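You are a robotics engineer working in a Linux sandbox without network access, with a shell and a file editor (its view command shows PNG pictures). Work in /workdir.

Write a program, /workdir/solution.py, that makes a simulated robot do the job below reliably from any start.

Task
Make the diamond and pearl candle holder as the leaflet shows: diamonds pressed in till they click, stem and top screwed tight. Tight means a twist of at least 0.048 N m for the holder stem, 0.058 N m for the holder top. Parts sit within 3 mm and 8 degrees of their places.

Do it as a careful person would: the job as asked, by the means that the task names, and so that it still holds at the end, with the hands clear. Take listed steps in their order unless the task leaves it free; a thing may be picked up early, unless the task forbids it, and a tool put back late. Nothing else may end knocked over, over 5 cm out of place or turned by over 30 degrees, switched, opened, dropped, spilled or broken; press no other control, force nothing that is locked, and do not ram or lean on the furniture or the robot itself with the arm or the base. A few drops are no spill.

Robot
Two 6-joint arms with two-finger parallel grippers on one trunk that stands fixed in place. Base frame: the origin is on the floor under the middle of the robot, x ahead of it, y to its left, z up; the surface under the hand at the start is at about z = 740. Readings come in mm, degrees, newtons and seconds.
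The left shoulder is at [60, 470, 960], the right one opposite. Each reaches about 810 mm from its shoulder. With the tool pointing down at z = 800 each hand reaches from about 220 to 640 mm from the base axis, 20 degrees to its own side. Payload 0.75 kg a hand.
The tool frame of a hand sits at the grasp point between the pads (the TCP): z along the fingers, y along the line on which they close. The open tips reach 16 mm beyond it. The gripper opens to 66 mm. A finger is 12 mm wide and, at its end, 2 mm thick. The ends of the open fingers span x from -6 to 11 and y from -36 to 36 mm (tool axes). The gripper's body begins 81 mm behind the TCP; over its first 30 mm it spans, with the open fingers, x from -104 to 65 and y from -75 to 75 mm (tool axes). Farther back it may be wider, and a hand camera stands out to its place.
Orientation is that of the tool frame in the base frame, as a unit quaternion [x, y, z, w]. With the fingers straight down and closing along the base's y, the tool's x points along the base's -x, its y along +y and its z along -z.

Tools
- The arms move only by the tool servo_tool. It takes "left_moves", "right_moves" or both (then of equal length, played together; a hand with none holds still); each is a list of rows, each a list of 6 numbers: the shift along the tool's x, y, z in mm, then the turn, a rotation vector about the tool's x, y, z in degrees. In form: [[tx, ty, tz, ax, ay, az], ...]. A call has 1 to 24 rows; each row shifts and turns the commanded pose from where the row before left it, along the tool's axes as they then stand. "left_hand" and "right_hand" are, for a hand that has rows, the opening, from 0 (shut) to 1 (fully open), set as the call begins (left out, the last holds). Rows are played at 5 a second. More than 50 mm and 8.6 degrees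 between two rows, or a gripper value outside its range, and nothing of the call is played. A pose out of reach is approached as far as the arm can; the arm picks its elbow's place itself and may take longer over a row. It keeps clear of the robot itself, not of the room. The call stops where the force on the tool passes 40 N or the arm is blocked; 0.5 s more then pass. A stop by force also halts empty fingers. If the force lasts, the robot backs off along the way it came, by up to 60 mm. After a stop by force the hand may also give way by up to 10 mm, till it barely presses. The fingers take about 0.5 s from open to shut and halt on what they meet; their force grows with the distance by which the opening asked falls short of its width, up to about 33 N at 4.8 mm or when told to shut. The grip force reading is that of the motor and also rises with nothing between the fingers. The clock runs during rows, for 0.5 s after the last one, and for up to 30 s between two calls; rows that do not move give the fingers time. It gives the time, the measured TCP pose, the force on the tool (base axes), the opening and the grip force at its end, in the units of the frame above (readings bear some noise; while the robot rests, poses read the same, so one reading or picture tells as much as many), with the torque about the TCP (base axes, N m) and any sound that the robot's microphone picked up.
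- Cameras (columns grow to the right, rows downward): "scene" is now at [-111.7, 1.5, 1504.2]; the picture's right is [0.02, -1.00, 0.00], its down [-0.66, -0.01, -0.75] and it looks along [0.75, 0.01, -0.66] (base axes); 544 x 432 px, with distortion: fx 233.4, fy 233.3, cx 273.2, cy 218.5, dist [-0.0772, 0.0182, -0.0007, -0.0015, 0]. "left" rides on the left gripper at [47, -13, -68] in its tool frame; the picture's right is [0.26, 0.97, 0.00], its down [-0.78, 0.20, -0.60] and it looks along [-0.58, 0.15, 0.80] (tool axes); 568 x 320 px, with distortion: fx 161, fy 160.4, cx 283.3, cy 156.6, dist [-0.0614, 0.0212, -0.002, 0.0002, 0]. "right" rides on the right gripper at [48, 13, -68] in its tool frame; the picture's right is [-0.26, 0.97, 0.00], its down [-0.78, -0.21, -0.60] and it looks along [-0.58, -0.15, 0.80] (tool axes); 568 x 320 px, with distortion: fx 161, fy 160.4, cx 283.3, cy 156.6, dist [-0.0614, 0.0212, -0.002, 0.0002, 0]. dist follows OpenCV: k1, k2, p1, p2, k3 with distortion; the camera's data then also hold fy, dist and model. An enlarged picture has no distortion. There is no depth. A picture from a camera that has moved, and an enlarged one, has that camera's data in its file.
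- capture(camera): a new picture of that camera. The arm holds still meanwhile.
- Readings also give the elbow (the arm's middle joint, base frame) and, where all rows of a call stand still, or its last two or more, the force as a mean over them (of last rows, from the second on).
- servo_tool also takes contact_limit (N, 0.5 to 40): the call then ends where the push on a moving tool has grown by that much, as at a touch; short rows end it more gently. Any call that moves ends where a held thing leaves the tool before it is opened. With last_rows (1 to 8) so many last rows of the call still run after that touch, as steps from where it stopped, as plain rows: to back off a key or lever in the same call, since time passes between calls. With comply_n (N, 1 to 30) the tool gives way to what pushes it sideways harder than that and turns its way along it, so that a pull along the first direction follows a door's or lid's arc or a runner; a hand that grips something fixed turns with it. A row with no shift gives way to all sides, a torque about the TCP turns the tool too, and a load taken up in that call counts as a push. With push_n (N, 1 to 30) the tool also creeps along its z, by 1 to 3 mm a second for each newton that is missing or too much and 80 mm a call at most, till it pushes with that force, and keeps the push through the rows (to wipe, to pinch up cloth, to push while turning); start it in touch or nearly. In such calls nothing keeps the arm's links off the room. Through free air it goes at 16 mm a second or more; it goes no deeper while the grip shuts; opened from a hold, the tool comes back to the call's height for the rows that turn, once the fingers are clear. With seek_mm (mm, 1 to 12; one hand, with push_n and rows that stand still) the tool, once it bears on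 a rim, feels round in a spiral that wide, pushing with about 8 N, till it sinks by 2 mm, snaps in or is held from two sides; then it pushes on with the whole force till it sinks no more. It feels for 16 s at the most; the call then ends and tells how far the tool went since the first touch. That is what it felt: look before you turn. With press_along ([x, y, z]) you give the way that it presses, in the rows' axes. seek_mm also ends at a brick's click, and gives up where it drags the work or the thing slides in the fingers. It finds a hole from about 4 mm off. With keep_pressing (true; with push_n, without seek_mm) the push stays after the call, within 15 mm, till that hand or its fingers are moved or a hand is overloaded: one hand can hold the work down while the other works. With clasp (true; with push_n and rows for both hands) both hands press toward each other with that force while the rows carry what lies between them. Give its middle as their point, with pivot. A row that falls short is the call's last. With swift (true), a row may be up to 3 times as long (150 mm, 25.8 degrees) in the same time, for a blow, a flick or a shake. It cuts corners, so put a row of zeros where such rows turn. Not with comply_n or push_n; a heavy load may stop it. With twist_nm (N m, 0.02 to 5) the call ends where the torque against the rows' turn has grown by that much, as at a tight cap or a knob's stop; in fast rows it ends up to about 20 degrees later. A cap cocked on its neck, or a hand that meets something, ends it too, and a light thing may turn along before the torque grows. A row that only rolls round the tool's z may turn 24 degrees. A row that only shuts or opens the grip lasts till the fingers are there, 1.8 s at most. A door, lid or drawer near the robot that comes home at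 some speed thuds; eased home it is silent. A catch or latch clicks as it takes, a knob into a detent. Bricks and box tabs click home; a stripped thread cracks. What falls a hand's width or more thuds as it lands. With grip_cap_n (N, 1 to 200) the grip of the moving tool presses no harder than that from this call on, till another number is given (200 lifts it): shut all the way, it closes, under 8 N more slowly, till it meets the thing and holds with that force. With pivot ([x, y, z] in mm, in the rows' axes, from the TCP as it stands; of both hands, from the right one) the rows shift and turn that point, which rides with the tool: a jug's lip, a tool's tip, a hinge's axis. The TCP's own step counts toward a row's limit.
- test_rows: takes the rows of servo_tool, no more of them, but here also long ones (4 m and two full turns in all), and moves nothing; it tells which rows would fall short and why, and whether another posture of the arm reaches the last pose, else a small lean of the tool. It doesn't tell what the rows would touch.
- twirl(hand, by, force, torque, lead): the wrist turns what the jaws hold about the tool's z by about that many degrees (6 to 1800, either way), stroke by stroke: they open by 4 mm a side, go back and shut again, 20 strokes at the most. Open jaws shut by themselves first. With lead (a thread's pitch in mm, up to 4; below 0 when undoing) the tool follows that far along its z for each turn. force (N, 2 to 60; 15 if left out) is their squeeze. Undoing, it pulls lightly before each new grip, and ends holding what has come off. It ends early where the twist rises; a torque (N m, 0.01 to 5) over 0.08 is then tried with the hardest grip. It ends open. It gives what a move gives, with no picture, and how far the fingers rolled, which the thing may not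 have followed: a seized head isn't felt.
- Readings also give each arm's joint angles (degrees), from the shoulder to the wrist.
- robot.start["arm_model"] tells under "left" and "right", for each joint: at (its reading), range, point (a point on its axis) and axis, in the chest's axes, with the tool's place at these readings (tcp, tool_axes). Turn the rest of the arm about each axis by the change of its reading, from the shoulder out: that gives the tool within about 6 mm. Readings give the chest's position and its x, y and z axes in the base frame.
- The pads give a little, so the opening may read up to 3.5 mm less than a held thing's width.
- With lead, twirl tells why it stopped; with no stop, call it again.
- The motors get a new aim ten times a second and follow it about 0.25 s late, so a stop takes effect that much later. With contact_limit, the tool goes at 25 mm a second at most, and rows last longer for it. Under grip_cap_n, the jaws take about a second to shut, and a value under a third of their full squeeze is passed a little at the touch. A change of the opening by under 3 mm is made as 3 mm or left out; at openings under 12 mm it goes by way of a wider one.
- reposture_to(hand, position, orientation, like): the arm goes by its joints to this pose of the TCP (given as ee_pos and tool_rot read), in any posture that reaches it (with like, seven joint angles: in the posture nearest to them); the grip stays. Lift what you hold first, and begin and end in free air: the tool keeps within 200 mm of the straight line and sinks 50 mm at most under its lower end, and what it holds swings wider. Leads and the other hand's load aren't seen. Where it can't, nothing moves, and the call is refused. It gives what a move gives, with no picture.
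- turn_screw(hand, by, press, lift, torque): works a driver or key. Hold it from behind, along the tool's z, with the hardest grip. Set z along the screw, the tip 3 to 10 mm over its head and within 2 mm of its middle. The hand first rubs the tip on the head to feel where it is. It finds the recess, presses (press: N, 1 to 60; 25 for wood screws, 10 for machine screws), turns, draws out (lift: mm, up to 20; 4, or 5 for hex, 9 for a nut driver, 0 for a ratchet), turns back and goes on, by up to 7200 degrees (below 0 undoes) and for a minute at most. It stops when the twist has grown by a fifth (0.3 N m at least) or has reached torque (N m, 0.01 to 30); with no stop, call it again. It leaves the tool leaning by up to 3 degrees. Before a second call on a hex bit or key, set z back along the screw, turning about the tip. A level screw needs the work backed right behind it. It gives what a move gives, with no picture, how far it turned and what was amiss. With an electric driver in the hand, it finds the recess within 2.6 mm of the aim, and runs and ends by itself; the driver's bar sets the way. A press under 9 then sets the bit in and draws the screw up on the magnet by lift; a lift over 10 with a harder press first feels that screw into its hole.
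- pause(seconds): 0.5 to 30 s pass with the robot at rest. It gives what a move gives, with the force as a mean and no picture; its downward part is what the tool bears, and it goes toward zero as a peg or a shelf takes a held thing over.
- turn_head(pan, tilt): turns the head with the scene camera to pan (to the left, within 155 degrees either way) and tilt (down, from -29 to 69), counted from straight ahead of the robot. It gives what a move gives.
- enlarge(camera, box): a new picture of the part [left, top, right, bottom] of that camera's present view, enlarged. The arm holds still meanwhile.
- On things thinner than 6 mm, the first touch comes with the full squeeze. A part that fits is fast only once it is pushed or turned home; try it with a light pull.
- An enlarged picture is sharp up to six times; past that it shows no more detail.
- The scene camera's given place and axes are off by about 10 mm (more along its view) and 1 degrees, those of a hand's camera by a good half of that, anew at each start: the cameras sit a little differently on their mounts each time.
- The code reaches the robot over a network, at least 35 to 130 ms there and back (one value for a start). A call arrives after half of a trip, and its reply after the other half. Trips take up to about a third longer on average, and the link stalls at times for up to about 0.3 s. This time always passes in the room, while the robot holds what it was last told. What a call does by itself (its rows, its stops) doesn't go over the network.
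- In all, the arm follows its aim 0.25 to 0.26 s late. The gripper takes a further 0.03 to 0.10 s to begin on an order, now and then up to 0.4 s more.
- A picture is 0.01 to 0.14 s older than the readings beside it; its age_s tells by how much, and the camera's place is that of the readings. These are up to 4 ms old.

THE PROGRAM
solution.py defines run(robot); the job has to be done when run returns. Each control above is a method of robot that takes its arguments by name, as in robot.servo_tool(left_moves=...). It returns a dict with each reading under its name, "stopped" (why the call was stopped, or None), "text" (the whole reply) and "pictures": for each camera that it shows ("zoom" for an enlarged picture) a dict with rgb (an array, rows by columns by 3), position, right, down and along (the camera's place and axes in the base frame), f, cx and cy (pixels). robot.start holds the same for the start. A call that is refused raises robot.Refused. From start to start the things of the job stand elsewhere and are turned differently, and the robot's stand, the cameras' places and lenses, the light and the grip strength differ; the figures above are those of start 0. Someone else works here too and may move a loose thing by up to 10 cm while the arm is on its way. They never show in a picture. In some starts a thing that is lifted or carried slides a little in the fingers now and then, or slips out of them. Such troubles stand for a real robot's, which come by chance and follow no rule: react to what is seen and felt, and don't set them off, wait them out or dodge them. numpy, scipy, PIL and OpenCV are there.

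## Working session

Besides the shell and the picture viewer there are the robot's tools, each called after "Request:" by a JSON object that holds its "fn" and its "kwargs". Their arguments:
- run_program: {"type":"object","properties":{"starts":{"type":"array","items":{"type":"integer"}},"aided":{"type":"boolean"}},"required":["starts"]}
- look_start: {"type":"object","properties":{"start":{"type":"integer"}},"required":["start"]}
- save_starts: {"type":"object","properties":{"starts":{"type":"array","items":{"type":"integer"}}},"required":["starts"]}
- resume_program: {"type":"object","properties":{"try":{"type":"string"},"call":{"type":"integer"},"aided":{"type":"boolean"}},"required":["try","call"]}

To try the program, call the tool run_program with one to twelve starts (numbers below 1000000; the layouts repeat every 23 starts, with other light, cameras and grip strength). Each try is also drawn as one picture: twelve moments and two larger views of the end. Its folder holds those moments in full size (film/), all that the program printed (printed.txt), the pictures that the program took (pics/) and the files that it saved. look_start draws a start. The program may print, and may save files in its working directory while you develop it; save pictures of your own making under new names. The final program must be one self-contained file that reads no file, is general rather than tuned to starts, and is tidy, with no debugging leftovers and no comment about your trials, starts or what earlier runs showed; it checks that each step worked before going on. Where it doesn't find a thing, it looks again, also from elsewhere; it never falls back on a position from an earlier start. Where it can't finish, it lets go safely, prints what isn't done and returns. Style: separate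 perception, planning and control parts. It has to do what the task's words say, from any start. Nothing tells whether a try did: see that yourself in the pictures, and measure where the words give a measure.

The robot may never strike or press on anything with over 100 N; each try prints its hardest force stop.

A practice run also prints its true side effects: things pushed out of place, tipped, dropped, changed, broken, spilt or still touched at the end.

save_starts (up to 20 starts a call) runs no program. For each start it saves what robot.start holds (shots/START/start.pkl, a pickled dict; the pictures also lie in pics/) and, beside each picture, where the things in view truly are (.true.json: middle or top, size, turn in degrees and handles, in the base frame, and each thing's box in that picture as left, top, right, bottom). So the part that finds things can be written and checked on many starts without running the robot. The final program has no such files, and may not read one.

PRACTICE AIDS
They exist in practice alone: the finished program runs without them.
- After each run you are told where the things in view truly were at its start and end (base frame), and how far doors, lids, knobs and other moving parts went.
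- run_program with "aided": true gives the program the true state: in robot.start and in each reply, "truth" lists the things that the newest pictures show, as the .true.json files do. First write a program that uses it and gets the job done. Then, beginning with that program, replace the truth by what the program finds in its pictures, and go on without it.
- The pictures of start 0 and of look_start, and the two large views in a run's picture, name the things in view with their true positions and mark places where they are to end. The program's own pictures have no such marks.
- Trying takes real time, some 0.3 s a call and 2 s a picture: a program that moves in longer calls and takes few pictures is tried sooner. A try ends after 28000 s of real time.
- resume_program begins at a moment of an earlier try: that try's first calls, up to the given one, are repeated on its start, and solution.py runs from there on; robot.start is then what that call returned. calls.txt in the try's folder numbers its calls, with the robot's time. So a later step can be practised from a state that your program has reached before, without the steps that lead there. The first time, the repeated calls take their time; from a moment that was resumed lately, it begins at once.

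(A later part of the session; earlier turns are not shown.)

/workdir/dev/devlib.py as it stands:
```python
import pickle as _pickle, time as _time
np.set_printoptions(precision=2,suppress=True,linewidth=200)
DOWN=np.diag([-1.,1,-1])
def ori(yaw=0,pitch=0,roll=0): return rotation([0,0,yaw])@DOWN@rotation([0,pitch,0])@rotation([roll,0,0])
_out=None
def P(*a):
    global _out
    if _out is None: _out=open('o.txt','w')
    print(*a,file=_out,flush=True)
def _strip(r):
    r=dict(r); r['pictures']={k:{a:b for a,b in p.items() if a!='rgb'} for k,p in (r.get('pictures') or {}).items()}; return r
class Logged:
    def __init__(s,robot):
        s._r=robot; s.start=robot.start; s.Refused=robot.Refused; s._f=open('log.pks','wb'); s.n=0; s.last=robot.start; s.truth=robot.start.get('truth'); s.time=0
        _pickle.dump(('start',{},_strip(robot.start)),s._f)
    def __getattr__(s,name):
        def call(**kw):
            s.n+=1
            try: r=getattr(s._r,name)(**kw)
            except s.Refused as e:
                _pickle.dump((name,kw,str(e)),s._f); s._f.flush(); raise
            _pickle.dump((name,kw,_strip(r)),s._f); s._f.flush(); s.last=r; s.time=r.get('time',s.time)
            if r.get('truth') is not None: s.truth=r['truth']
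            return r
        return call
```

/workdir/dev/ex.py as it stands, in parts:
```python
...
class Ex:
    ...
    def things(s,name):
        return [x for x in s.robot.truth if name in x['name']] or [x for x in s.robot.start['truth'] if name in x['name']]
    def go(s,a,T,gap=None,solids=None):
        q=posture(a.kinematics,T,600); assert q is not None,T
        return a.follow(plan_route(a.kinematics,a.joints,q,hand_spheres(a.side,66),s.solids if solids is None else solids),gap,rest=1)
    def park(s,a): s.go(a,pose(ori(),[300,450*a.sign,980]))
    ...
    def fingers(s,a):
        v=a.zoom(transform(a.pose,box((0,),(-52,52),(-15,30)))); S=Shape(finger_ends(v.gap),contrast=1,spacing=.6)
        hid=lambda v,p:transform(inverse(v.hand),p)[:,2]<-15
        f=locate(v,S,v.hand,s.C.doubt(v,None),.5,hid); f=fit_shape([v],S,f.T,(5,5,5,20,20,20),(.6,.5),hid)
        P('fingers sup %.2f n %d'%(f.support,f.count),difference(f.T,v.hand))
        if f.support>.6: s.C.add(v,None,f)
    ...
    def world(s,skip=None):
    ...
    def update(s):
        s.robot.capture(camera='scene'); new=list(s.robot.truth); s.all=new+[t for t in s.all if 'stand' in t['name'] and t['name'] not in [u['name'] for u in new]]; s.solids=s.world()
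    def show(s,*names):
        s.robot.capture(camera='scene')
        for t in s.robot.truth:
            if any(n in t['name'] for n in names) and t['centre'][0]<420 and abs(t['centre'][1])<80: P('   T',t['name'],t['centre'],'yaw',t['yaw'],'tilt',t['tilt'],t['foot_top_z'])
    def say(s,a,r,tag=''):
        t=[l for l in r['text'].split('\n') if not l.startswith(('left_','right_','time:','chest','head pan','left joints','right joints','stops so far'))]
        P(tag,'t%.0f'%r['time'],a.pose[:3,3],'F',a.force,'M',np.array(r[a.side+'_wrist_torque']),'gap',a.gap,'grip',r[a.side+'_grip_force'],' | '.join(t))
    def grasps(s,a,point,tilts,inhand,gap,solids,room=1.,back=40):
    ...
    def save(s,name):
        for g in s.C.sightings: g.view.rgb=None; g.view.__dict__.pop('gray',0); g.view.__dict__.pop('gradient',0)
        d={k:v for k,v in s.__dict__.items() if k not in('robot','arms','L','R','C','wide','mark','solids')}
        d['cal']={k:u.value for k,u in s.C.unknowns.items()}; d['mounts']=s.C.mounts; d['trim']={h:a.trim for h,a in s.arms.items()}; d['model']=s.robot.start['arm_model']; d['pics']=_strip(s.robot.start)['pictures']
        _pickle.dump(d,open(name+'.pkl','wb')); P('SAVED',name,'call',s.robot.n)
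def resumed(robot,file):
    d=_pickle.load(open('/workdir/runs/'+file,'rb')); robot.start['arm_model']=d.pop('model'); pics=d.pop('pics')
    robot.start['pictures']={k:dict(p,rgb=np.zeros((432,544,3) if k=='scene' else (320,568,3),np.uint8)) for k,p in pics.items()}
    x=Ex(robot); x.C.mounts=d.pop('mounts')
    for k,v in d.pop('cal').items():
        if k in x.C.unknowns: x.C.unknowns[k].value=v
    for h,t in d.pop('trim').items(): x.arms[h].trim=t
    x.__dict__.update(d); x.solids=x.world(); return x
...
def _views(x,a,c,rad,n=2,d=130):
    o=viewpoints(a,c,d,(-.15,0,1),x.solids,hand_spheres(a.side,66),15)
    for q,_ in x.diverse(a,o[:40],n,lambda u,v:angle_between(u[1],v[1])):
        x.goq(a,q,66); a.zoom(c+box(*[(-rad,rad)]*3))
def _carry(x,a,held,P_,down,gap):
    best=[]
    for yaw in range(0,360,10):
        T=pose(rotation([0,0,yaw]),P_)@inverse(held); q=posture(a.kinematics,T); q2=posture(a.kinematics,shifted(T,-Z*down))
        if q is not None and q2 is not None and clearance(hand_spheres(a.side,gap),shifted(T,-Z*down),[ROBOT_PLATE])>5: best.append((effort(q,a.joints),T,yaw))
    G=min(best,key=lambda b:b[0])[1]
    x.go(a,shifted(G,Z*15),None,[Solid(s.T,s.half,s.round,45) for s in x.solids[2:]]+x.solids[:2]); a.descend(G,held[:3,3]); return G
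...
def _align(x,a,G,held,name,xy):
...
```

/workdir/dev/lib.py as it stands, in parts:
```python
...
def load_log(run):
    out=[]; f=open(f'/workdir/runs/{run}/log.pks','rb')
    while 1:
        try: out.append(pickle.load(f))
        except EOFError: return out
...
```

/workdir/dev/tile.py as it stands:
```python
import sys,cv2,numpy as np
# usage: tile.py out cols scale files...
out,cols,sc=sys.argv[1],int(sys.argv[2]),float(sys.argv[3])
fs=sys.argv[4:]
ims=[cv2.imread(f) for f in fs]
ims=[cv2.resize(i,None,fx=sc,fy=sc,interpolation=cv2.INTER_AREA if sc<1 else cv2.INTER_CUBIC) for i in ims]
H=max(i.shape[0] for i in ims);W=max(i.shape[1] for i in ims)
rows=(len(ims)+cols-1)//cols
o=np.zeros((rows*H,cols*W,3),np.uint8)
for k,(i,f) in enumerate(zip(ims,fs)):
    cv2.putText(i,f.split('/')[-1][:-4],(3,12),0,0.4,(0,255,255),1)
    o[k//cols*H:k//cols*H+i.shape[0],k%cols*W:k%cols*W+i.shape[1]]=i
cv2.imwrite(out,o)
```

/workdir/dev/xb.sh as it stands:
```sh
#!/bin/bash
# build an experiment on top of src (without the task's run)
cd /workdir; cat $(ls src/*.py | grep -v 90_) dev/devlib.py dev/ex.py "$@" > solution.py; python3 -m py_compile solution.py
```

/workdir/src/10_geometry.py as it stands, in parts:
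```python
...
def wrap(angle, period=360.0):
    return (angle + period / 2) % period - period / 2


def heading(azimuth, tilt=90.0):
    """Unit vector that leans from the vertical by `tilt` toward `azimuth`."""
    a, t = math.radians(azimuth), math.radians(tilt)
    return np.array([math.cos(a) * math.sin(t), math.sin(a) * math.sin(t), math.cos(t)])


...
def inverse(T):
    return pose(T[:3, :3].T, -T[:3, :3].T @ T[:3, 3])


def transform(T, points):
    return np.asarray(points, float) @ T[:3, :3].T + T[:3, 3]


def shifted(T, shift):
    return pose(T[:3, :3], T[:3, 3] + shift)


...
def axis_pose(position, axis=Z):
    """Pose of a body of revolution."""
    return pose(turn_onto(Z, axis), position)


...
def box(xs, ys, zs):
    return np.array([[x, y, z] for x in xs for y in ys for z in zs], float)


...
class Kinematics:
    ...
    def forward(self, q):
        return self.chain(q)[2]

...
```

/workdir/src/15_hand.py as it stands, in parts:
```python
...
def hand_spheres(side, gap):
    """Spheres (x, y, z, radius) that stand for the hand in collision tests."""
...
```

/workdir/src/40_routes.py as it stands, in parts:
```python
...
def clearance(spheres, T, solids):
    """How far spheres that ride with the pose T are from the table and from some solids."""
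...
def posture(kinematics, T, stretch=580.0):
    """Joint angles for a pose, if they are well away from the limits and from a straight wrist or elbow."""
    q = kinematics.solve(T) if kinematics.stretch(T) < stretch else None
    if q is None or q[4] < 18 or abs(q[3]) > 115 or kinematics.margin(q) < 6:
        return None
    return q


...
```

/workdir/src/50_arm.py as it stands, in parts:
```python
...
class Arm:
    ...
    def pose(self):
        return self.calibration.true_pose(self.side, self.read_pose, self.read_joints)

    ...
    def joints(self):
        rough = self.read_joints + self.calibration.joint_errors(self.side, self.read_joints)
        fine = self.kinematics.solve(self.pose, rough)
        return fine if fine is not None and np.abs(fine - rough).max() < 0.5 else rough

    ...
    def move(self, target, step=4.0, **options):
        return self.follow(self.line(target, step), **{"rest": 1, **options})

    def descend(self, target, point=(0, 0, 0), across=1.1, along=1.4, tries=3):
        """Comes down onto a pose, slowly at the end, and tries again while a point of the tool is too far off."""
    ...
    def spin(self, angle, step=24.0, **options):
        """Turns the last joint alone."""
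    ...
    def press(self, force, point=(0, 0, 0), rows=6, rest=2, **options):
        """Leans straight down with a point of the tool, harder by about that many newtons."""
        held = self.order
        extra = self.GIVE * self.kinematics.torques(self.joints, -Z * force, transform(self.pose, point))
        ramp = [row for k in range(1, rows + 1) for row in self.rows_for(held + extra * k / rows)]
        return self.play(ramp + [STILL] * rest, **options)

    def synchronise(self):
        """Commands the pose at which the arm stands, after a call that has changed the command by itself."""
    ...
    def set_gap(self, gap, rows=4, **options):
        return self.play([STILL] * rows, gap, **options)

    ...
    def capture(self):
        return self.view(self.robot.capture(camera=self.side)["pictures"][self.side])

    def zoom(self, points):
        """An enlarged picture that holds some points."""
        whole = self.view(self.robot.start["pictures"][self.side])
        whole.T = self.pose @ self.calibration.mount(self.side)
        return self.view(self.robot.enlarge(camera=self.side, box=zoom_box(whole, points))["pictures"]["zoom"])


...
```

```bash
cd /workdir; cut -c1-200 runs/024_start3/o.txt;  python3 dev/tile.py /tmp/t.png 4 0.8 $(ls runs/024_start3/pics/*zoom.png | head -20)
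```

```text
grasp (0, 180, 2.7999999999999545)
align [331.0, 5.0, 863.0] 0 [-1. -1.  0.]
align [331.0, 3.0, 863.0] 0 [-1.  1.  0.]
on t583 [326.31   1.09 832.97] F [ 0.4 -1.2  3.7] M [-0.23  0.02  0.03] gap 21.8 grip 32.7 
   T holder foot [330.0, 4.0, 749.0] yaw -179.0 tilt 0 [740.0, 758.0]
   T large white pearl [330.0, 4.0, 778.0] yaw -85.0 tilt 0 [767.0, 788.0]
   T large pink pearl [330.0, 4.0, 799.0] yaw -98.0 tilt 0 [788.0, 810.0]
   T large white pearl [330.0, 4.0, 820.0] yaw 83.0 tilt 2 [809.0, 831.0]
   T holder stem [330.0, 4.0, 794.0] yaw 160.0 tilt 0 [749.0, 839.0]
SAVED t0 call 30
grasp (10, 190, 7.642638558253594)
down t612 [515.83 105.86 783.72] F [ 9.8 -9.3 -4.6] M [0.08 0.15 0.03] gap 62.5 grip 0.0 
[515.58 106.22 783.3 ]
shut t615 [517.83 104.75 789.1 ] F [ 5.21 -4.8  -1.26] M [0.11 0.2  0.04] gap 45.1 grip 13.4 
held [-6.21 -2.05 48.77]
lift t618 [515.07 106.54 826.58] F [ 1.05 -1.15 -5.58] M [-0.13 -0.23 -0.05] gap 45.1 grip 12.5 
align [332.0, 1.0, 874.0] 0 [-2.  3.  0.]
align [329.0, 4.0, 873.0] 1 [1. 0. 0.]
2 t631 [327.93   2.4  890.81] F [ 0.3 -0.6  2.9] M [0.21 0.15 0.06] gap 45.1 grip 12.0 
   T holder foot [330.0, 4.0, 749.0] yaw -179.0 tilt 0 [740.0, 758.0]
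   T holder top [331.0, 3.0, 867.0] yaw -113.0 tilt 1 [843.0, 892.0]
0 t632 [327.73   3.41 887.51] F [ 1.3 -1.8  2.8] M [0.23 0.18 0.08] gap 45.1 grip 12.8 
   T holder foot [330.0, 4.0, 749.0] yaw -179.0 tilt 0 [740.0, 758.0]
   T holder top [331.0, 4.0, 864.0] yaw -113.0 tilt 1 [840.0, 888.0]
-2 t633 [326.41   3.44 884.18] F [-3.4  9.5  0.7] M [-0.34 -0.07 -0.03] gap 45.1 grip 12.4 
   T holder foot [330.0, 4.0, 749.0] yaw -179.0 tilt 0 [740.0, 758.0]
   T holder top [330.0, 5.0, 861.0] yaw -113.0 tilt 1 [836.0, 886.0]
-4 t634 [326.61   3.51 884.21] F [-4.7  8.   0.7] M [ 0.04 -0.06  0.  ] gap 45.1 grip 12.8 
   T holder foot [330.0, 4.0, 749.0] yaw -179.0 tilt 0 [740.0, 758.0]
   T holder top [330.0, 5.0, 861.0] yaw -113.0 tilt 1 [836.0, 885.0]
-6 t636 [327.13   2.52 881.32] F [ 0.1 -1.2  3.3] M [0.32 0.07 0.04] gap 45.1 grip 12.3 
   T holder foot [330.0, 4.0, 749.0] yaw -179.0 tilt 0 [740.0, 758.0]
   T holder top [330.0, 4.0, 858.0] yaw -112.0 tilt 0 [834.0, 882.0]
-8 t637 [327.13   2.52 881.32] F [-2.1  2.9  5. ] M [0.14 0.02 0.03] gap 44.8 grip 16.2 
   T holder foot [330.0, 4.0, 749.0] yaw -179.0 tilt 0 [740.0, 758.0]
   T holder top [330.0, 4.0, 858.0] yaw -112.0 tilt 0 [834.0, 882.0]
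press t639 [327.13   2.53 881.12] F [ 0.88 -3.05 12.47] M [0.43 0.15 0.09] gap 44.8 grip 16.0 
   T holder foot [330.0, 4.0, 749.0] yaw -179.0 tilt 0 [740.0, 758.0]
   T holder top [330.0, 4.0, 858.0] yaw -112.0 tilt 0 [834.0, 882.0]
open t642 [326.45   1.92 881.33] F [ 1.18 -2.79  0.55] M [0.24 0.03 0.05] gap 57.7 grip 0.1 
   T holder foot [330.0, 4.0, 749.0] yaw -179.0 tilt 0 [740.0, 758.0]
   T holder top [330.0, 4.0, 858.0] yaw -112.0 tilt 0 [834.0, 882.0]
   T holder foot [330.0, 4.0, 749.0] yaw -179.0 tilt 0 [740.0, 758.0]
   T holder top [330.0, 4.0, 858.0] yaw -112.0 tilt 0 [834.0, 882.0]
SAVED t1 call 79
```

View /tmp/t.png

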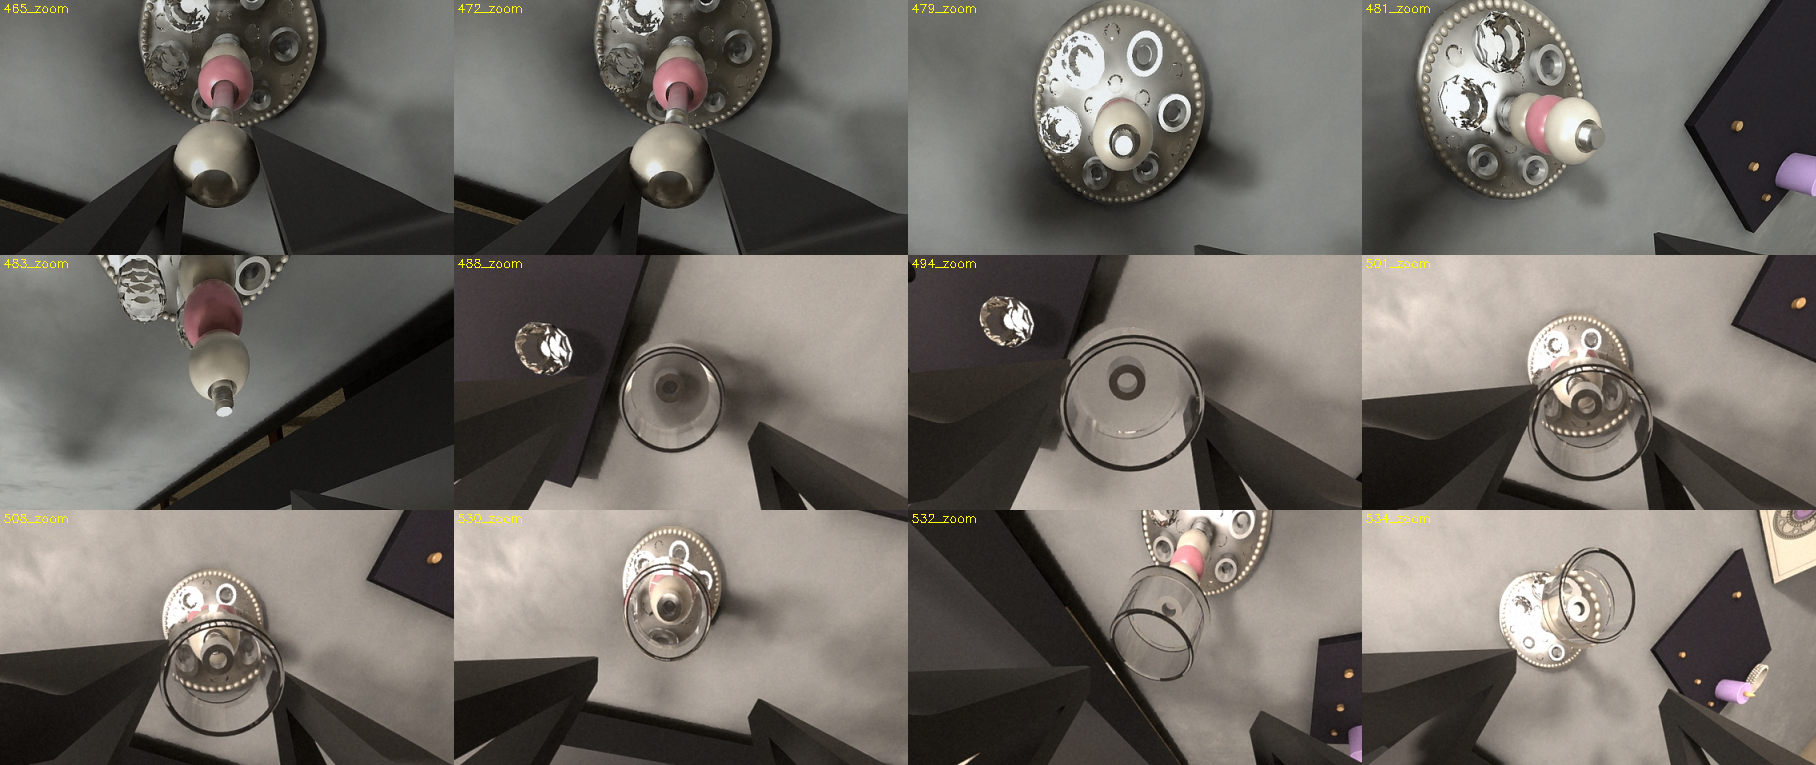

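```bash
cd /workdir; python3 - <<'E'
exec(open('/workdir/dev/lib.py').read())
L=load_log('024_start3')
for i,(n,kw,r) in enumerate(L):
    if 30<=i<=42 and n=='servo_tool':
        rows=np.array(kw['left_moves']); print(i,len(rows),rows.sum(0),{k:v for k,v in kw.items() if 'moves' not in k},r['time'],r['left_ee_pos'],r['left_joint angles'],r['left_force'])
print(L[36][2]['text'])
E
```

```text
Traceback (most recent call last):
  File "<stdin>", line 5, in <module>
KeyError: 'left_moves'
```

```bash
cd /workdir; python3 - <<'E'
exec(open('/workdir/dev/lib.py').read())
L=load_log('024_start3')
for i,(n,kw,r) in enumerate(L):
    if 30<=i<=44 and n=='servo_tool' and 'left_moves' in kw:
        rows=np.array(kw['left_moves']); print(i,len(rows),rows.sum(0),{k:v for k,v in kw.items() if 'moves' not in k},r['time'],r['left_ee_pos'],r['left_joint angles'],r['left_force'])
        if len(rows)<6: print(rows)
E
```

```text
32 24 [-334.4  143.3  -19.7  -10.     0.6  169.7] {'left_hand': 0.9393939393939394} 606.0 [491.5, 125.3, 990.9] [41.9, 37.7, 0.0, 47.3, -9.0, 88.6, -129.2] [-10.6, 11.1, -3.9]
33 6 [-15.5  24.4 176.    0.2  -0.2   0.2] {'left_hand': 0.9393939393939394} 607.8 [515.2, 105.5, 818.1] [41.7, 52.0, 0.0, 54.2, -9.7, 67.9, -125.9] [2.6, -1.8, 3.7]
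35 5 [-3.8 -1.3 28.  -0.1 -0.2  0.2] {} 609.5 [515.2, 105.9, 791.7] [41.7, 54.0, 0.0, 55.6, -9.8, 64.4, -125.8] [1.0, -2.3, 3.3]
[[-0.3 -1.4  7.7  0.  -0.1 -0.1]
 [-1.1  0.   6.7 -0.  -0.   0.1]
 [-1.2  0.1  6.8 -0.  -0.1  0.1]
 [-1.2  0.   6.8 -0.1 -0.   0.1]
 [ 0.   0.   0.   0.   0.   0. ]]
36 4 [ 1.1  2.9  5.2 -0.5  0.3  0.1] {} 611.0 [516.2, 105.9, 781.9] [41.6, 55.1, 0.0, 55.4, -9.8, 63.6, -125.8] [-10.0, 9.9, 2.1]
[[ 2.   2.5 -0.2 -0.4  0.3 -0. ]
 [-0.4  0.2  2.7 -0.1  0.   0. ]
 [-0.5  0.2  2.7  0.   0.   0.1]
 [ 0.   0.   0.   0.   0.   0. ]]
37 2 [  6.9   3.2 -19.7  -1.2   1.1  -0.3] {} 612.1 [516.1, 105.4, 784.0] [41.6, 54.9, 0.0, 55.3, -9.7, 63.8, -126.1] [9.8, -9.3, -4.6]
[[  6.9   3.2 -19.7  -1.2   1.1  -0.3]
 [  0.    0.    0.    0.    0.    0. ]]
38 8 [0. 0. 0. 0. 0. 0.] {'grip_cap_n': 15, 'left_hand': 0.0} 615.3 [518.1, 104.3, 789.4] [41.6, 54.7, 0.0, 54.6, -9.8, 64.3, -126.1] [6.0, -4.9, -0.4]
39 9 [  8.3  -0.6 -44.    0.1  -0.1  -1. ] {} 617.7 [515.4, 106.2, 826.9] [41.6, 51.2, 0.0, 54.0, -9.3, 68.9, -126.2] [1.4, -1.5, -4.8]
41 7 [-188.1   71.1 -116.1   -0.2   -0.6    0.9] {} 619.9 [327.1, -0.3, 911.4] [64.3, 38.5, 0.0, 61.1, -11.0, 77.6, -105.1] [6.1, -12.8, -2.0]
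42 3 [ 2.4  0.7  5.1 -0.7  0.3 -0.1] {} 621.1 [329.2, 0.8, 907.0] [64.1, 38.4, 0.0, 62.3, -11.1, 76.1, -105.1] [6.1, -14.3, -0.1]
[[ 2.3  1.5  1.3 -0.7  0.2 -0.2]
 [ 0.1 -0.8  3.8 -0.   0.1  0.1]
 [ 0.   0.   0.   0.   0.   0. ]]
43 5 [-8.9 -1.8 26.2  2.  -0.7  0.5] {} 622.7 [328.5, 2.7, 892.8] [64.2, 39.3, 0.0, 63.4, -11.3, 75.0, -104.6] [0.4, -2.7, 2.3]
[[-6.5 -1.4 18.6  1.7 -0.5  0.6]
 [-0.8 -0.1  2.5  0.1 -0.1 -0. ]
 [-0.8 -0.2  2.6  0.1 -0.  -0.1]
 [-0.8 -0.1  2.5  0.1 -0.1 -0. ]
 [ 0.   0.   0.   0.   0.   0. ]]
44 3 [  5.2   5.7 -20.8  -2.6   0.6  -0.6] {} 624.0 [329.0, 0.1, 897.2] [64.2, 39.0, 0.0, 63.1, -11.2, 74.7, -104.5] [3.2, -6.7, -3.1]
[[  4.9   5.1 -18.9  -2.3   0.6  -0.5]
 [  0.3   0.6  -1.9  -0.3   0.   -0.1]
 [  0.    0.    0.    0.    0.    0. ]]
```

```bash
cd /workdir
cat > dev/e18.py <<'E'
def run(robot):
    x=resumed(robot,'024_start3/t1.pkl'); r=x.robot; L,R=x.L,x.R
    def yaws():
        r.capture(camera='scene'); t={u['name']:u for u in r.truth}; s,f,m=t.get('holder top'),t.get('holder foot'),t.get('holder stem')
        return [(u['centre'],u['yaw'],u['tilt']) for u in (s,f,m) if u], wrap(s['yaw']-f['yaw']) if s and f else None
    q=max((posture(L.kinematics,pose(ori(y),[330,4,881.])) for y in range(0,360,10)),key=lambda q:-999 if q is None else -q[5]*L.kinematics.signs[5]); G=L.kinematics.forward(q); P(q)
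    x.go(L,shifted(G,Z*30),58); L.descend(G,tries=1); P(*yaws())
    for k in range(4):
        x.say(L,L.set_gap(0,5,grip_cap_n=12),'shut'); a=L.joints[5]
        rep=L.spin(300,24 if k<2 else 8,twist_nm=.04); x.say(L,rep,'turned %.0f'%(a-L.joints[5])); P('    ',*yaws())
        if L.command is None: L.synchronise()
        L.set_gap(56,3); L.spin(-165-L.joints[5]*L.kinematics.signs[5])
        if rep['stopped']: break
    x.save('t2')
    for tw in(.04,.06,.08,.1,.13,.16,.2,.25,.3,.4):
        x.say(L,L.set_gap(0,5,grip_cap_n=20),'shut'); L.press(12,rows=2,rest=1); a=L.joints[5]
        rep=L.spin(48,2,twist_nm=tw); x.say(L,rep,'tw %.2f turned %.0f'%(tw,a-L.joints[5])); P('    ',*yaws())
        if L.command is None: L.synchronise()
        else: L.press(-12,rows=1,rest=0)
        L.set_gap(56,3); L.spin(-165-L.joints[5]*L.kinematics.signs[5]); P('    ',*yaws())
        if tw==.1: x.save('t3')
E
dev/xb.sh dev/e18.py
```

```text
(no output)
```

Request:
{"fn": "resume_program", "kwargs": {"try": "024_start3", "call": 480, "aided": true}}

```text
start 3: the program ran to its end; ended at 822 s after 108 calls; force stops 0; side effects: none; picture: runs/025_start3/film.png
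truly, at the start (base frame, mm): holder foot middle [469.0, -4.0, 749.0], turned -172.0 degrees; large white pearl middle [493.0, -123.0, 762.0], turned -108.0 degrees; large pink pearl middle [587.0, -206.0, 762.0], turned -138.0 degrees; large white pearl middle [483.0, -356.0, 750.0], turned 44.0 degrees; pearl band middle [584.0, -313.0, 755.0], turned 134.0 degrees; votive candle middle [506.0, -267.0, 779.0], turned 104.0 degrees; large diamond middle [599.0, 356.0, 749.0], turned -87.0 degrees; large diamond middle [465.0, 220.0, 761.0], turned -90.0 degrees; large diamond middle [465.0, 168.0, 761.0], turned -90.0 degrees; large diamond middle [457.0, 335.0, 749.0], turned 53.0 degrees; large diamond middle [626.0, 168.0, 753.0], turned -34.0 degrees; large diamond middle [515.0, 168.0, 761.0], turned -90.0 degrees; holder stem middle [575.0, 220.0, 793.0], turned -90.0 degrees; holder top middle [520.0, 107.0, 764.0], turned -113.0 degrees; pearl stand middle [535.0, -203.0, 750.0], turned -85.0 degrees; diamond stand middle [520.0, 220.0, 747.0], turned -90.0 degrees
truly, at the end (base frame, mm): holder foot middle [329.0, 15.0, 749.0], turned 147.0 degrees; large white pearl middle [328.0, 15.0, 778.0], turned -120.0 degrees; large pink pearl middle [329.0, 15.0, 799.0], turned -132.0 degrees; pearl band middle [584.0, -313.0, 755.0], turned 134.0 degrees; votive candle middle [506.0, -267.0, 779.0], turned 104.0 degrees; large diamond middle [356.0, 29.0, 763.0], turned 157.0 degrees; large diamond middle [331.0, 45.0, 764.0], turned 173.0 degrees; large diamond middle [457.0, 335.0, 749.0], turned 53.0 degrees; large diamond middle [626.0, 168.0, 753.0], turned -34.0 degrees; large diamond middle [515.0, 168.0, 761.0], turned -90.0 degrees; holder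 stem middle [329.0, 15.0, 794.0], turned 125.0 degrees; holder top middle [329.0, 15.0, 854.0], turned 171.0 degrees; diamond stand middle [520.0, 220.0, 747.0], turned -90.0 degrees; pearl stand middle [535.0, -203.0, 750.0], turned -85.0 degrees; candle holder leaflet middle [771.0, 28.0, 873.0], turned -86.0 degrees
```

```bash
cd /workdir; cut -c1-260 runs/025_start3/o.txt
```

```text
[ 59.91  42.03  59.95  -0.    78.02 159.91]
[([330.0, 4.0, 858.0], -112.0, 0), ([330.0, 4.0, 749.0], -179.0, 0), ([330.0, 4.0, 794.0], 160.0, 0)] 67.0
shut t668 [329.11   4.96 879.17] F [-0.29  0.28  3.48] M [ 0.29  0.13 -0.01] gap 45.1 grip 9.9 
turned 300 t672 [325.3    3.46 877.77] F [-2.1  3.   1.1] M [ 0.12 -0.08  0.08] gap 45.1 grip 9.4 
     [([328.0, 3.0, 857.0], -53.0, 0), ([327.0, 3.0, 749.0], 179.0, 0), ([327.0, 3.0, 794.0], 157.0, 0)] 128.0
shut t680 [326.6    4.76 876.38] F [-2.57  3.72  0.28] M [-0.13 -0.28 -0.01] gap 45.1 grip 10.0 
turned 300 t683 [325.4    3.46 875.97] F [-2.3  4.  -0.1] M [-0.26 -0.12  0.  ] gap 45.1 grip 9.3 
     [([328.0, 3.0, 857.0], 7.0, 1), ([325.0, 4.0, 750.0], 176.0, 1), ([326.0, 4.0, 795.0], 155.0, 1)] -169.0
shut t691 [325.41   4.15 875.78] F [-3.11  3.78  0.15] M [-0.22 -0.3  -0.02] gap 45.1 grip 10.1 
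turned 300 t703 [324.2    4.75 873.98] F [ 0.3 -1.9  2.7] M [0.35 0.17 0.02] gap 45.1 grip 9.3 
     [([325.0, 5.0, 855.0], 68.0, 0), ([325.0, 5.0, 749.0], 174.0, 0), ([325.0, 5.0, 794.0], 152.0, 0)] -106.0
shut t711 [325.19   4.26 873.87] F [-1.69  1.45  0.1 ] M [-0.06  0.04  0.02] gap 44.4 grip 9.4 
turned 175 t720 [328.3    7.46 873.76] F [-4.1  7.7  0.5] M [-0.28 -0.26 -0.05] gap 44.4 grip 10.1 stopped in row 23 (left hand): the torque grew by the amount asked; the commanded pose is now the measured one
     [([329.0, 7.0, 855.0], -107.0, 1), ([328.0, 7.0, 749.0], 172.0, 1), ([329.0, 7.0, 795.0], 150.0, 1)] 81.0
SAVED t2 call 28
shut t727 [326.9    6.43 873.69] F [ 3.04 -5.45 -0.21] M [0.04 0.05 0.06] gap 44.8 grip 18.6 
tw 0.04 turned 2 t730 [326.99   6.54 873.59] F [-3.8  8.2 -0.1] M [-0.31 -0.28 -0.06] gap 44.8 grip 18.5 stopped in row 3 (left hand): the torque grew by the amount asked; the commanded pose is now the measured one
     [([328.0, 8.0, 854.0], -109.0, 0), ([327.0, 8.0, 749.0], 171.0, 0), ([327.0, 8.0, 794.0], 150.0, 0)] 80.0
     [([327.0, 8.0, 854.0], -109.0, 0), ([327.0, 8.0, 749.0], 171.0, 0), ([327.0, 8.0, 794.0], 150.0, 0)] 80.0
shut t736 [326.79   6.94 873.89] F [ 1.59 -3.05 -0.01] M [0.11 0.12 0.02] gap 44.8 grip 17.6 
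tw 0.06 turned 2 t738 [327.09   7.14 873.98] F [-3.6  8.6  0.3] M [-0.35 -0.21 -0.11] gap 44.8 grip 17.2 stopped in row 3 (left hand): the torque grew by the amount asked; the commanded pose is now the measured one
     [([327.0, 8.0, 854.0], -110.0, 0), ([327.0, 8.0, 749.0], 171.0, 0), ([327.0, 8.0, 794.0], 150.0, 0)] 79.0
     [([327.0, 8.0, 854.0], -110.0, 0), ([327.0, 8.0, 749.0], 171.0, 0), ([327.0, 8.0, 794.0], 150.0, 0)] 79.0
shut t744 [326.99   7.42 874.2 ] F [ 1.53 -2.85  0.11] M [0.13 0.14 0.03] gap 44.4 grip 17.6 
tw 0.08 turned 4 t746 [327.09   7.53 874.19] F [-4.4  8.4 -0.3] M [-0.32 -0.27 -0.03] gap 44.4 grip 17.7 stopped in row 3 (left hand): the torque grew by the amount asked; the commanded pose is now the measured one
     [([327.0, 8.0, 854.0], -114.0, 0), ([327.0, 8.0, 749.0], 171.0, 0), ([327.0, 8.0, 794.0], 150.0, 0)] 75.0
     [([327.0, 8.0, 854.0], -114.0, 0), ([327.0, 8.0, 749.0], 171.0, 0), ([327.0, 8.0, 794.0], 150.0, 0)] 75.0
shut t752 [326.89   7.93 874.49] F [ 1.47 -2.63 -0.07] M [0.1  0.09 0.03] gap 44.0 grip 19.0 
tw 0.10 turned 10 t756 [326.99   8.03 874.49] F [-4.8  9.1 -0.3] M [-0.29 -0.3  -0.03] gap 44.0 grip 19.1 stopped in row 6 (left hand): the torque grew by the amount asked; the commanded pose is now the measured one
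     [([327.0, 8.0, 854.0], -123.0, 0), ([327.0, 8.0, 749.0], 171.0, 0), ([327.0, 8.0, 794.0], 150.0, 0)] 66.0
     [([327.0, 8.0, 854.0], -123.0, 0), ([327.0, 8.0, 749.0], 171.0, 0), ([327.0, 8.0, 794.0], 149.0, 0)] 66.0
SAVED t3 call 60
shut t762 [326.67   8.23 874.78] F [ 1.21 -2.32 -0.2 ] M [ 0.15  0.07 -0.02] gap 45.1 grip 17.9 
tw 0.13 turned 9 t766 [326.88   8.33 874.69] F [-4.5  7.5  0.4] M [-0.26 -0.32 -0.01] gap 45.1 grip 17.9 stopped in row 6 (left hand): the torque grew by the amount asked; the commanded pose is now the measured one
     [([327.0, 8.0, 854.0], -132.0, 0), ([327.0, 8.0, 749.0], 171.0, 0), ([327.0, 8.0, 794.0], 149.0, 0)] 57.0
     [([327.0, 8.0, 854.0], -132.0, 0), ([327.0, 8.0, 749.0], 171.0, 0), ([327.0, 8.0, 794.0], 149.0, 0)] 57.0
shut t772 [326.69   7.92 874.7 ] F [ 3.71 -6.34 -0.21] M [0.12 0.1  0.  ] gap 45.1 grip 18.0 
tw 0.16 turned 12 t777 [326.58   8.43 874.59] F [-4.6  8.1 -0.3] M [-0.33 -0.41 -0.09] gap 45.1 grip 18.1 stopped in row 9 (left hand): the torque grew by the amount asked; the commanded pose is now the measured one
     [([327.0, 9.0, 854.0], -144.0, 0), ([327.0, 9.0, 749.0], 170.0, 0), ([327.0, 9.0, 794.0], 149.0, 0)] 46.0
     [([327.0, 9.0, 854.0], -144.0, 0), ([327.0, 9.0, 749.0], 170.0, 0), ([327.0, 9.0, 794.0], 149.0, 0)] 46.0
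shut t782 [326.18   8.22 874.5 ] F [ 1.27 -2.36 -0.13] M [0.11 0.14 0.01] gap 44.4 grip 17.4 
tw 0.20 turned 5 t785 [326.18   8.52 874.5 ] F [-4.9  7.6  0.3] M [-0.27 -0.29 -0.02] gap 44.4 grip 17.3 stopped in row 4 (left hand): the torque grew by the amount asked; the commanded pose is now the measured one
     [([327.0, 9.0, 854.0], -148.0, 0), ([327.0, 9.0, 749.0], 170.0, 0), ([327.0, 9.0, 794.0], 148.0, 0)] 42.0
     [([327.0, 9.0, 854.0], -148.0, 0), ([327.0, 9.0, 749.0], 170.0, 0), ([327.0, 9.0, 794.0], 148.0, 0)] 42.0
shut t791 [326.08   8.62 874.7 ] F [ 1.51 -2.5  -0.05] M [0.08 0.09 0.02] gap 45.1 grip 19.1 
tw 0.25 turned 13 t795 [326.17   8.92 874.3 ] F [-5.3  8.5 -1. ] M [-0.29 -0.28 -0.13] gap 44.8 grip 17.9 stopped in row 9 (left hand): the torque grew by the amount asked; the commanded pose is now the measured one
     [([327.0, 9.0, 854.0], -157.0, 0), ([327.0, 9.0, 749.0], 169.0, 0), ([327.0, 9.0, 794.0], 149.0, 0)] 34.0
     [([326.0, 9.0, 854.0], -157.0, 0), ([326.0, 9.0, 749.0], 169.0, 0), ([326.0, 9.0, 794.0], 149.0, 0)] 34.0
shut t801 [325.98   9.12 874.5 ] F [ 1.61 -2.67  0.04] M [0.06 0.07 0.03] gap 45.1 grip 18.3 
tw 0.30 turned 3 t803 [325.97   9.33 874.6 ] F [-4.4  9.   0.3] M [-0.29 -0.32 -0.15] gap 45.1 grip 18.7 stopped in row 4 (left hand): the torque grew by the amount asked; the commanded pose is now the measured one
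     [([327.0, 9.0, 854.0], -159.0, 0), ([327.0, 9.0, 749.0], 169.0, 0), ([327.0, 9.0, 794.0], 148.0, 0)] 32.0
     [([326.0, 9.0, 854.0], -159.0, 0), ([326.0, 9.0, 749.0], 169.0, 0), ([326.0, 9.0, 794.0], 148.0, 0)] 32.0
shut t809 [325.97   9.22 874.9 ] F [-1.54  2.84  0.09] M [-0.17 -0.35 -0.03] gap 44.8 grip 18.1 
tw 0.40 turned 45 t818 [328.58  12.43 871.1 ] F [ 2.5 -4.4  7.9] M [ 0.12 -0.1   0.42] gap 44.4 grip 18.8 
     [([329.0, 14.0, 854.0], 174.0, 0), ([329.0, 14.0, 749.0], 149.0, 0), ([329.0, 14.0, 794.0], 128.0, 0)] 25.0
     [([329.0, 15.0, 854.0], 171.0, 0), ([329.0, 15.0, 749.0], 147.0, 0), ([329.0, 15.0, 794.0], 125.0, 0)] 24.0
```

```bash
cd /workdir
cat > dev/e19.py <<'E'
def run(robot):
    x=resumed(robot,'025_start3/t3.pkl'); r=x.robot; L,R=x.L,x.R
    L.synchronise(); L.move(shifted(L.pose,Z*40),10); x.park(L); x.update(); S=np.array([*x.things('top')[0]['centre'][:2],878.]); P(S)
    t=x.things('band')[0]; c=np.array(t['centre']); _views(x,R,c,38,4,150); B=axis_pose(c,heading(-85,17))
    o=[]
    for yaw in(5,185):
        for t in range(-40,41,10):
            for lean in (0,):
                Rr=B[:3,:3]@ori(yaw+90,t); T=pose(Rr,c-Rr@[3.5,0,9]); q=posture(R.kinematics,T)
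                if q is not None: o.append((abs(t),T,yaw,t,clearance(hand_spheres('right',66),T,x.world(c))))
    for k in o: P(k[2:])
    o=[k for k in o if k[4]>0] or o; G=min(o,key=lambda k:k[0])[1]
    x.go(R,shifted(G,Z*35),66); R.zoom(c+box(*[(-35,35)]*3)); x.say(R,R.descend(G,tries=1),'down'); P(G[:3,3]); x.say(R,R.set_gap(0,8,grip_cap_n=12),'shut'); held=inverse(R.pose)@B; held[1,3]=0; P(held)
    x.say(R,R.move(shifted(G,Z*45),6,rest=2),'lift'); R.zoom(transform(R.pose@held,box((-32,32),(-32,32),(-7,7))))
    G=_carry(x,R,held,S+Z*16,45,66); R.zoom(S+box(*[(-40,40)]*3)); G=_align(x,R,G,held,'band',S[:2]); R.zoom(S+box(*[(-40,40)]*3))
    for z in(8,5,2,-2,-8,-14,-20):
        x.say(R,R.move(shifted(G,Z*(z-16)),3),z); x.show('band','foot')
    x.say(R,R.set_gap(66),'open'); x.show('band','foot'); R.move(shifted(G,Z*20),10); x.update(); _views(x,R,S-Z*15,40,2,150); x.save('b1')
    t=x.things('candle')[0]; t=[t for t in x.things('candle') if 'votive' in t['name']][0]; c=np.array(t['centre']); _views(x,R,c,35,4,140)
    G=x.grasps(R,c+Z*9,(0,10,-10,20,-20),np.array([3.5,0,12]),50,x.world(c))
    x.go(R,shifted(G,Z*35),50); R.zoom(c+box(*[(-30,30)]*3)); x.say(R,R.descend(G,tries=1),'down'); P(G[:3,3]); x.say(R,R.set_gap(0,8,grip_cap_n=12),'shut'); held=inverse(R.pose)@pose(position=c-Z*27.3); held[1,3]=0; P(held[:3,3])
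    x.say(R,R.move(shifted(G,Z*45),6,rest=2),'lift'); R.zoom(transform(R.pose@held,box((-22,22),(-22,22),(0,55))))
    G=_carry(x,R,held,S+Z*8,40,45); R.zoom(S+box(*[(-40,40)]*3)); G=_align(x,R,G,held,'votive',S[:2]); R.zoom(S+box(*[(-40,40)]*3))
    for z in(0,-10,-20,-26,-30):
        x.say(R,R.move(shifted(G,Z*(z-8)),3),z); x.show('votive','foot')
    x.say(R,R.set_gap(44),'open'); x.show('votive','foot'); R.move(shifted(G,Z*20),10); x.update(); _views(x,R,S-Z*15,40,2,150); x.park(R); x.show('votive','band','top','foot'); r.enlarge(camera='scene',box=[227,250,318,322]); x.save('b2')
E
dev/xb.sh dev/e19.py
```

```text
(no output)
```

Request:
{"fn": "resume_program", "kwargs": {"try": "025_start3", "call": 540, "aided": true}}

```text
start 3: the program ran to its end; ended at 881 s after 96 calls; force stops 0; side effects: none; picture: runs/026_start3/film.png
truly, at the start (base frame, mm): holder foot middle [469.0, -4.0, 749.0], turned -172.0 degrees; large white pearl middle [493.0, -123.0, 762.0], turned -108.0 degrees; large pink pearl middle [587.0, -206.0, 762.0], turned -138.0 degrees; large white pearl middle [483.0, -356.0, 750.0], turned 44.0 degrees; pearl band middle [584.0, -313.0, 755.0], turned 134.0 degrees; votive candle middle [506.0, -267.0, 779.0], turned 104.0 degrees; large diamond middle [599.0, 356.0, 749.0], turned -87.0 degrees; large diamond middle [465.0, 220.0, 761.0], turned -90.0 degrees; large diamond middle [465.0, 168.0, 761.0], turned -90.0 degrees; large diamond middle [457.0, 335.0, 749.0], turned 53.0 degrees; large diamond middle [626.0, 168.0, 753.0], turned -34.0 degrees; large diamond middle [515.0, 168.0, 761.0], turned -90.0 degrees; holder stem middle [575.0, 220.0, 793.0], turned -90.0 degrees; holder top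 middle [520.0, 107.0, 764.0], turned -113.0 degrees; pearl stand middle [535.0, -203.0, 750.0], turned -85.0 degrees; diamond stand middle [520.0, 220.0, 747.0], turned -90.0 degrees
truly, at the end (base frame, mm): holder foot middle [327.0, 8.0, 749.0], turned 171.0 degrees; large white pearl middle [327.0, 8.0, 778.0], turned -96.0 degrees; large pink pearl middle [327.0, 9.0, 799.0], turned -107.0 degrees; large white pearl middle [328.0, 9.0, 820.0], turned 67.0 degrees; pearl band middle [327.0, 9.0, 857.0], turned -169.0 degrees; votive candle middle [326.0, 8.0, 878.0], turned 144.0 degrees; large diamond middle [599.0, 356.0, 749.0], turned -87.0 degrees; large diamond middle [347.0, 32.0, 763.0], turned -179.0 degrees; large diamond middle [316.0, 37.0, 764.0], turned -163.0 degrees; large diamond middle [457.0, 335.0, 749.0], turned 53.0 degrees; large diamond middle [626.0, 168.0, 753.0], turned -34.0 degrees; large diamond middle [515.0, 168.0, 761.0], turned -90.0 degrees; holder stem middle [327.0, 8.0, 794.0], turned 149.0 degrees; holder top middle [327.0, 8.0, 854.0], turned -123.0 degrees; diamond stand middle [520.0, 220.0, 747.0], turned -90.0 degrees; pearl stand middle [535.0, -203.0, 750.0], turned -85.0 degrees
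```

```bash
cd /workdir; cut -c1-200 runs/026_start3/o.txt;  python3 dev/tile.py /tmp/t.png 4 0.8 $(ls runs/026_start3/pics/*zoom.png | head -24)
```

```text
[327.   8. 878.]
(5, -40, -2.9887131693876654)
(5, -30, -2.089671140609539)
(5, -20, -0.9680444670503903)
(5, -10, 0.34208679238395234)
(5, 0, 1.8009149623341045)
(5, 10, 3.3641142870588965)
(5, 20, 4.984187746093426)
(5, 30, -0.3482875416900697)
(5, 40, -4.793737008749336)
(185, -40, -2.161368259639474)
(185, -30, 4.228328717834447)
(185, -20, 4.374933654274514)
(185, -10, 2.75857160765554)
(185, 0, 1.217482803240614)
(185, 10, -0.20150755547660992)
(185, 20, -1.4552841644901946)
(185, 30, -2.5057516559770647)
(185, 40, -20.038391116594653)
down t791 [ 583.93 -312.4   764.22] F [-11.6  -2.1   3.2] M [0.   0.16 0.08] gap 65.9 grip 0.0 
[ 583.94 -312.29  764.63]
shut t794 [ 585.72 -312.    763.91] F [-8.79 -1.61  2.78] M [ 0.11 -0.2  -0.08] gap 55.9 grip 9.8 
[[ 0.09 -1.   -0.    3.43]
 [-1.   -0.09 -0.    0.  ]
 [ 0.    0.   -1.    8.26]
 [ 0.    0.    0.    1.  ]]
lift t796 [ 583.71 -312.53  809.16] F [ 1.16 -0.05 -5.57] M [ 0.07 -0.17 -0.09] gap 55.9 grip 10.0 
align [329.0, 8.0, 893.0] 0 [-2.  0.  0.]
align [327.0, 8.0, 894.0] 0 [0. 0. 0.]
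8 t807 [321.89  10.41 895.31] F [0.7 1.  3.5] M [-0.27 -0.01  0.05] gap 55.9 grip 9.8 
   T holder foot [327.0, 8.0, 749.0] yaw 171.0 tilt 0 [740.0, 758.0]
   T pearl band [326.0, 9.0, 887.0] yaw -169.0 tilt 0 [880.0, 895.0]
5 t808 [322.     8.68 889.01] F [-2.9 -5.9  0.8] M [-0.07  0.12  0.05] gap 55.9 grip 9.8 
   T holder foot [327.0, 8.0, 749.0] yaw 171.0 tilt 0 [740.0, 758.0]
   T pearl band [326.0, 8.0, 881.0] yaw -169.0 tilt 1 [874.0, 888.0]
2 t809 [322.37  10.05 887.14] F [3.  4.6 2.1] M [-0.13  0.17  0.02] gap 55.9 grip 9.8 
   T holder foot [327.0, 8.0, 749.0] yaw 171.0 tilt 0 [740.0, 758.0]
   T pearl band [327.0, 9.0, 879.0] yaw -169.0 tilt 1 [872.0, 886.0]
-2 t810 [321.76   9.64 883.53] F [3.4 5.5 3.4] M [-0.18  0.13  0.  ] gap 55.9 grip 9.4 
   T holder foot [327.0, 8.0, 749.0] yaw 171.0 tilt 0 [740.0, 758.0]
   T pearl band [326.0, 9.0, 875.0] yaw -169.0 tilt 1 [868.0, 883.0]
-8 t812 [322.39   8.24 878.24] F [-2.5 -4.1  1.2] M [-0.19  0.06  0.02] gap 55.9 grip 10.4 
   T holder foot [327.0, 8.0, 749.0] yaw 171.0 tilt 0 [740.0, 758.0]
   T pearl band [327.0, 7.0, 871.0] yaw -169.0 tilt 1 [863.0, 878.0]
-14 t813 [323.15  10.25 873.71] F [1.  0.7 3.5] M [-0.22  0.13  0.03] gap 55.9 grip 9.8 
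   T holder foot [327.0, 8.0, 749.0] yaw 171.0 tilt 0 [740.0, 758.0]
   T pearl band [327.0, 9.0, 866.0] yaw -169.0 tilt 1 [859.0, 873.0]
-20 t815 [322.99  10.21 867.39] F [0.6 0.2 3.2] M [-0.24  0.08  0.01] gap 55.9 grip 9.8 
   T holder foot [327.0, 8.0, 749.0] yaw 171.0 tilt 0 [740.0, 758.0]
   T pearl band [327.0, 9.0, 860.0] yaw -169.0 tilt 1 [852.0, 867.0]
open t816 [322.02   9.81 864.6 ] F [-3.31 -6.4   0.89] M [ 0.13 -0.18  0.05] gap 65.9 grip 0.1 
   T holder foot [327.0, 8.0, 749.0] yaw 171.0 tilt 0 [740.0, 758.0]
   T pearl band [327.0, 9.0, 857.0] yaw -169.0 tilt 0 [850.0, 864.0]
SAVED b1 call 52
grasp (0, 160, 32.299999999999955)
down t845 [ 502.42 -266.32  800.42] F [1.4 0.9 3.5] M [-0.01  0.25 -0.02] gap 50.0 grip 0.0 
[ 502.71 -265.8   800.  ]
shut t849 [ 501.27 -267.05  797.64] F [ 0.06 -0.02  3.03] M [-0.15 -0.06  0.08] gap 34.8 grip 9.8 
[ 4.5   0.   45.93]
lift t851 [ 502.15 -266.95  845.03] F [ 0.58 -0.01 -5.65] M [ 0.15 -0.16 -0.03] gap 34.8 grip 9.5 
align [328.0, 9.0, 915.0] 0 [-1. -1.  0.]
align [327.0, 8.0, 914.0] 0 [0. 0. 0.]
0 t861 [322.28   5.83 924.11] F [1.5 2.5 3.2] M [-0.19  0.18  0.03] gap 34.8 grip 9.9 
   T holder foot [327.0, 8.0, 749.0] yaw 171.0 tilt 0 [740.0, 758.0]
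   T votive candle [327.0, 7.0, 907.0] yaw 144.0 tilt 0 [879.0, 934.0]
-10 t863 [322.35   6.16 913.6 ] F [-0.4 -0.6  2. ] M [-0.11  0.15  0.01] gap 34.8 grip 9.6 
   T holder foot [327.0, 8.0, 749.0] yaw 171.0 tilt 0 [740.0, 758.0]
   T votive candle [327.0, 8.0, 896.0] yaw 144.0 tilt 0 [869.0, 924.0]
-20 t864 [321.59   6.18 903.6 ] F [-0.9 -2.6  2.1] M [-0.03  0.11  0.  ] gap 34.8 grip 9.9 
   T holder foot [327.0, 8.0, 749.0] yaw 171.0 tilt 0 [740.0, 758.0]
   T votive candle [326.0, 8.0, 886.0] yaw 144.0 tilt 0 [859.0, 914.0]
-26 t866 [321.83   7.39 898.97] F [1.  2.  3.1] M [-0.15  0.15  0.04] gap 34.8 grip 10.1 
   T holder foot [327.0, 8.0, 749.0] yaw 171.0 tilt 0 [740.0, 758.0]
   T votive candle [327.0, 9.0, 882.0] yaw 144.0 tilt 0 [854.0, 910.0]
-30 t867 [321.46   6.38 894.58] F [1.8 1.4 8. ] M [-0.26  0.1   0.02] gap 34.8 grip 10.7 
   T holder foot [327.0, 8.0, 749.0] yaw 171.0 tilt 0 [740.0, 758.0]
   T votive candle [326.0, 8.0, 878.0] yaw 144.0 tilt 0 [850.0, 905.0]
open t869 [321.37   6.09 892.78] F [-1.58 -2.8   3.22] M [-0.04 -0.15  0.01] gap 43.7 grip 0.3 
   T holder foot [327.0, 8.0, 749.0] yaw 171.0 tilt 0 [740.0, 758.0]
   T votive candle [326.0, 8.0, 878.0] yaw 144.0 tilt 0 [850.0, 905.0]
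   T holder foot [327.0, 8.0, 749.0] yaw 171.0 tilt 0 [740.0, 758.0]
   T pearl band [327.0, 9.0, 857.0] yaw -169.0 tilt 0 [850.0, 864.0]
   T votive candle [326.0, 8.0, 878.0] yaw 144.0 tilt 0 [850.0, 905.0]
   T holder top [327.0, 8.0, 854.0] yaw -123.0 tilt 0 [830.0, 878.0]
SAVED b2 call 96
```

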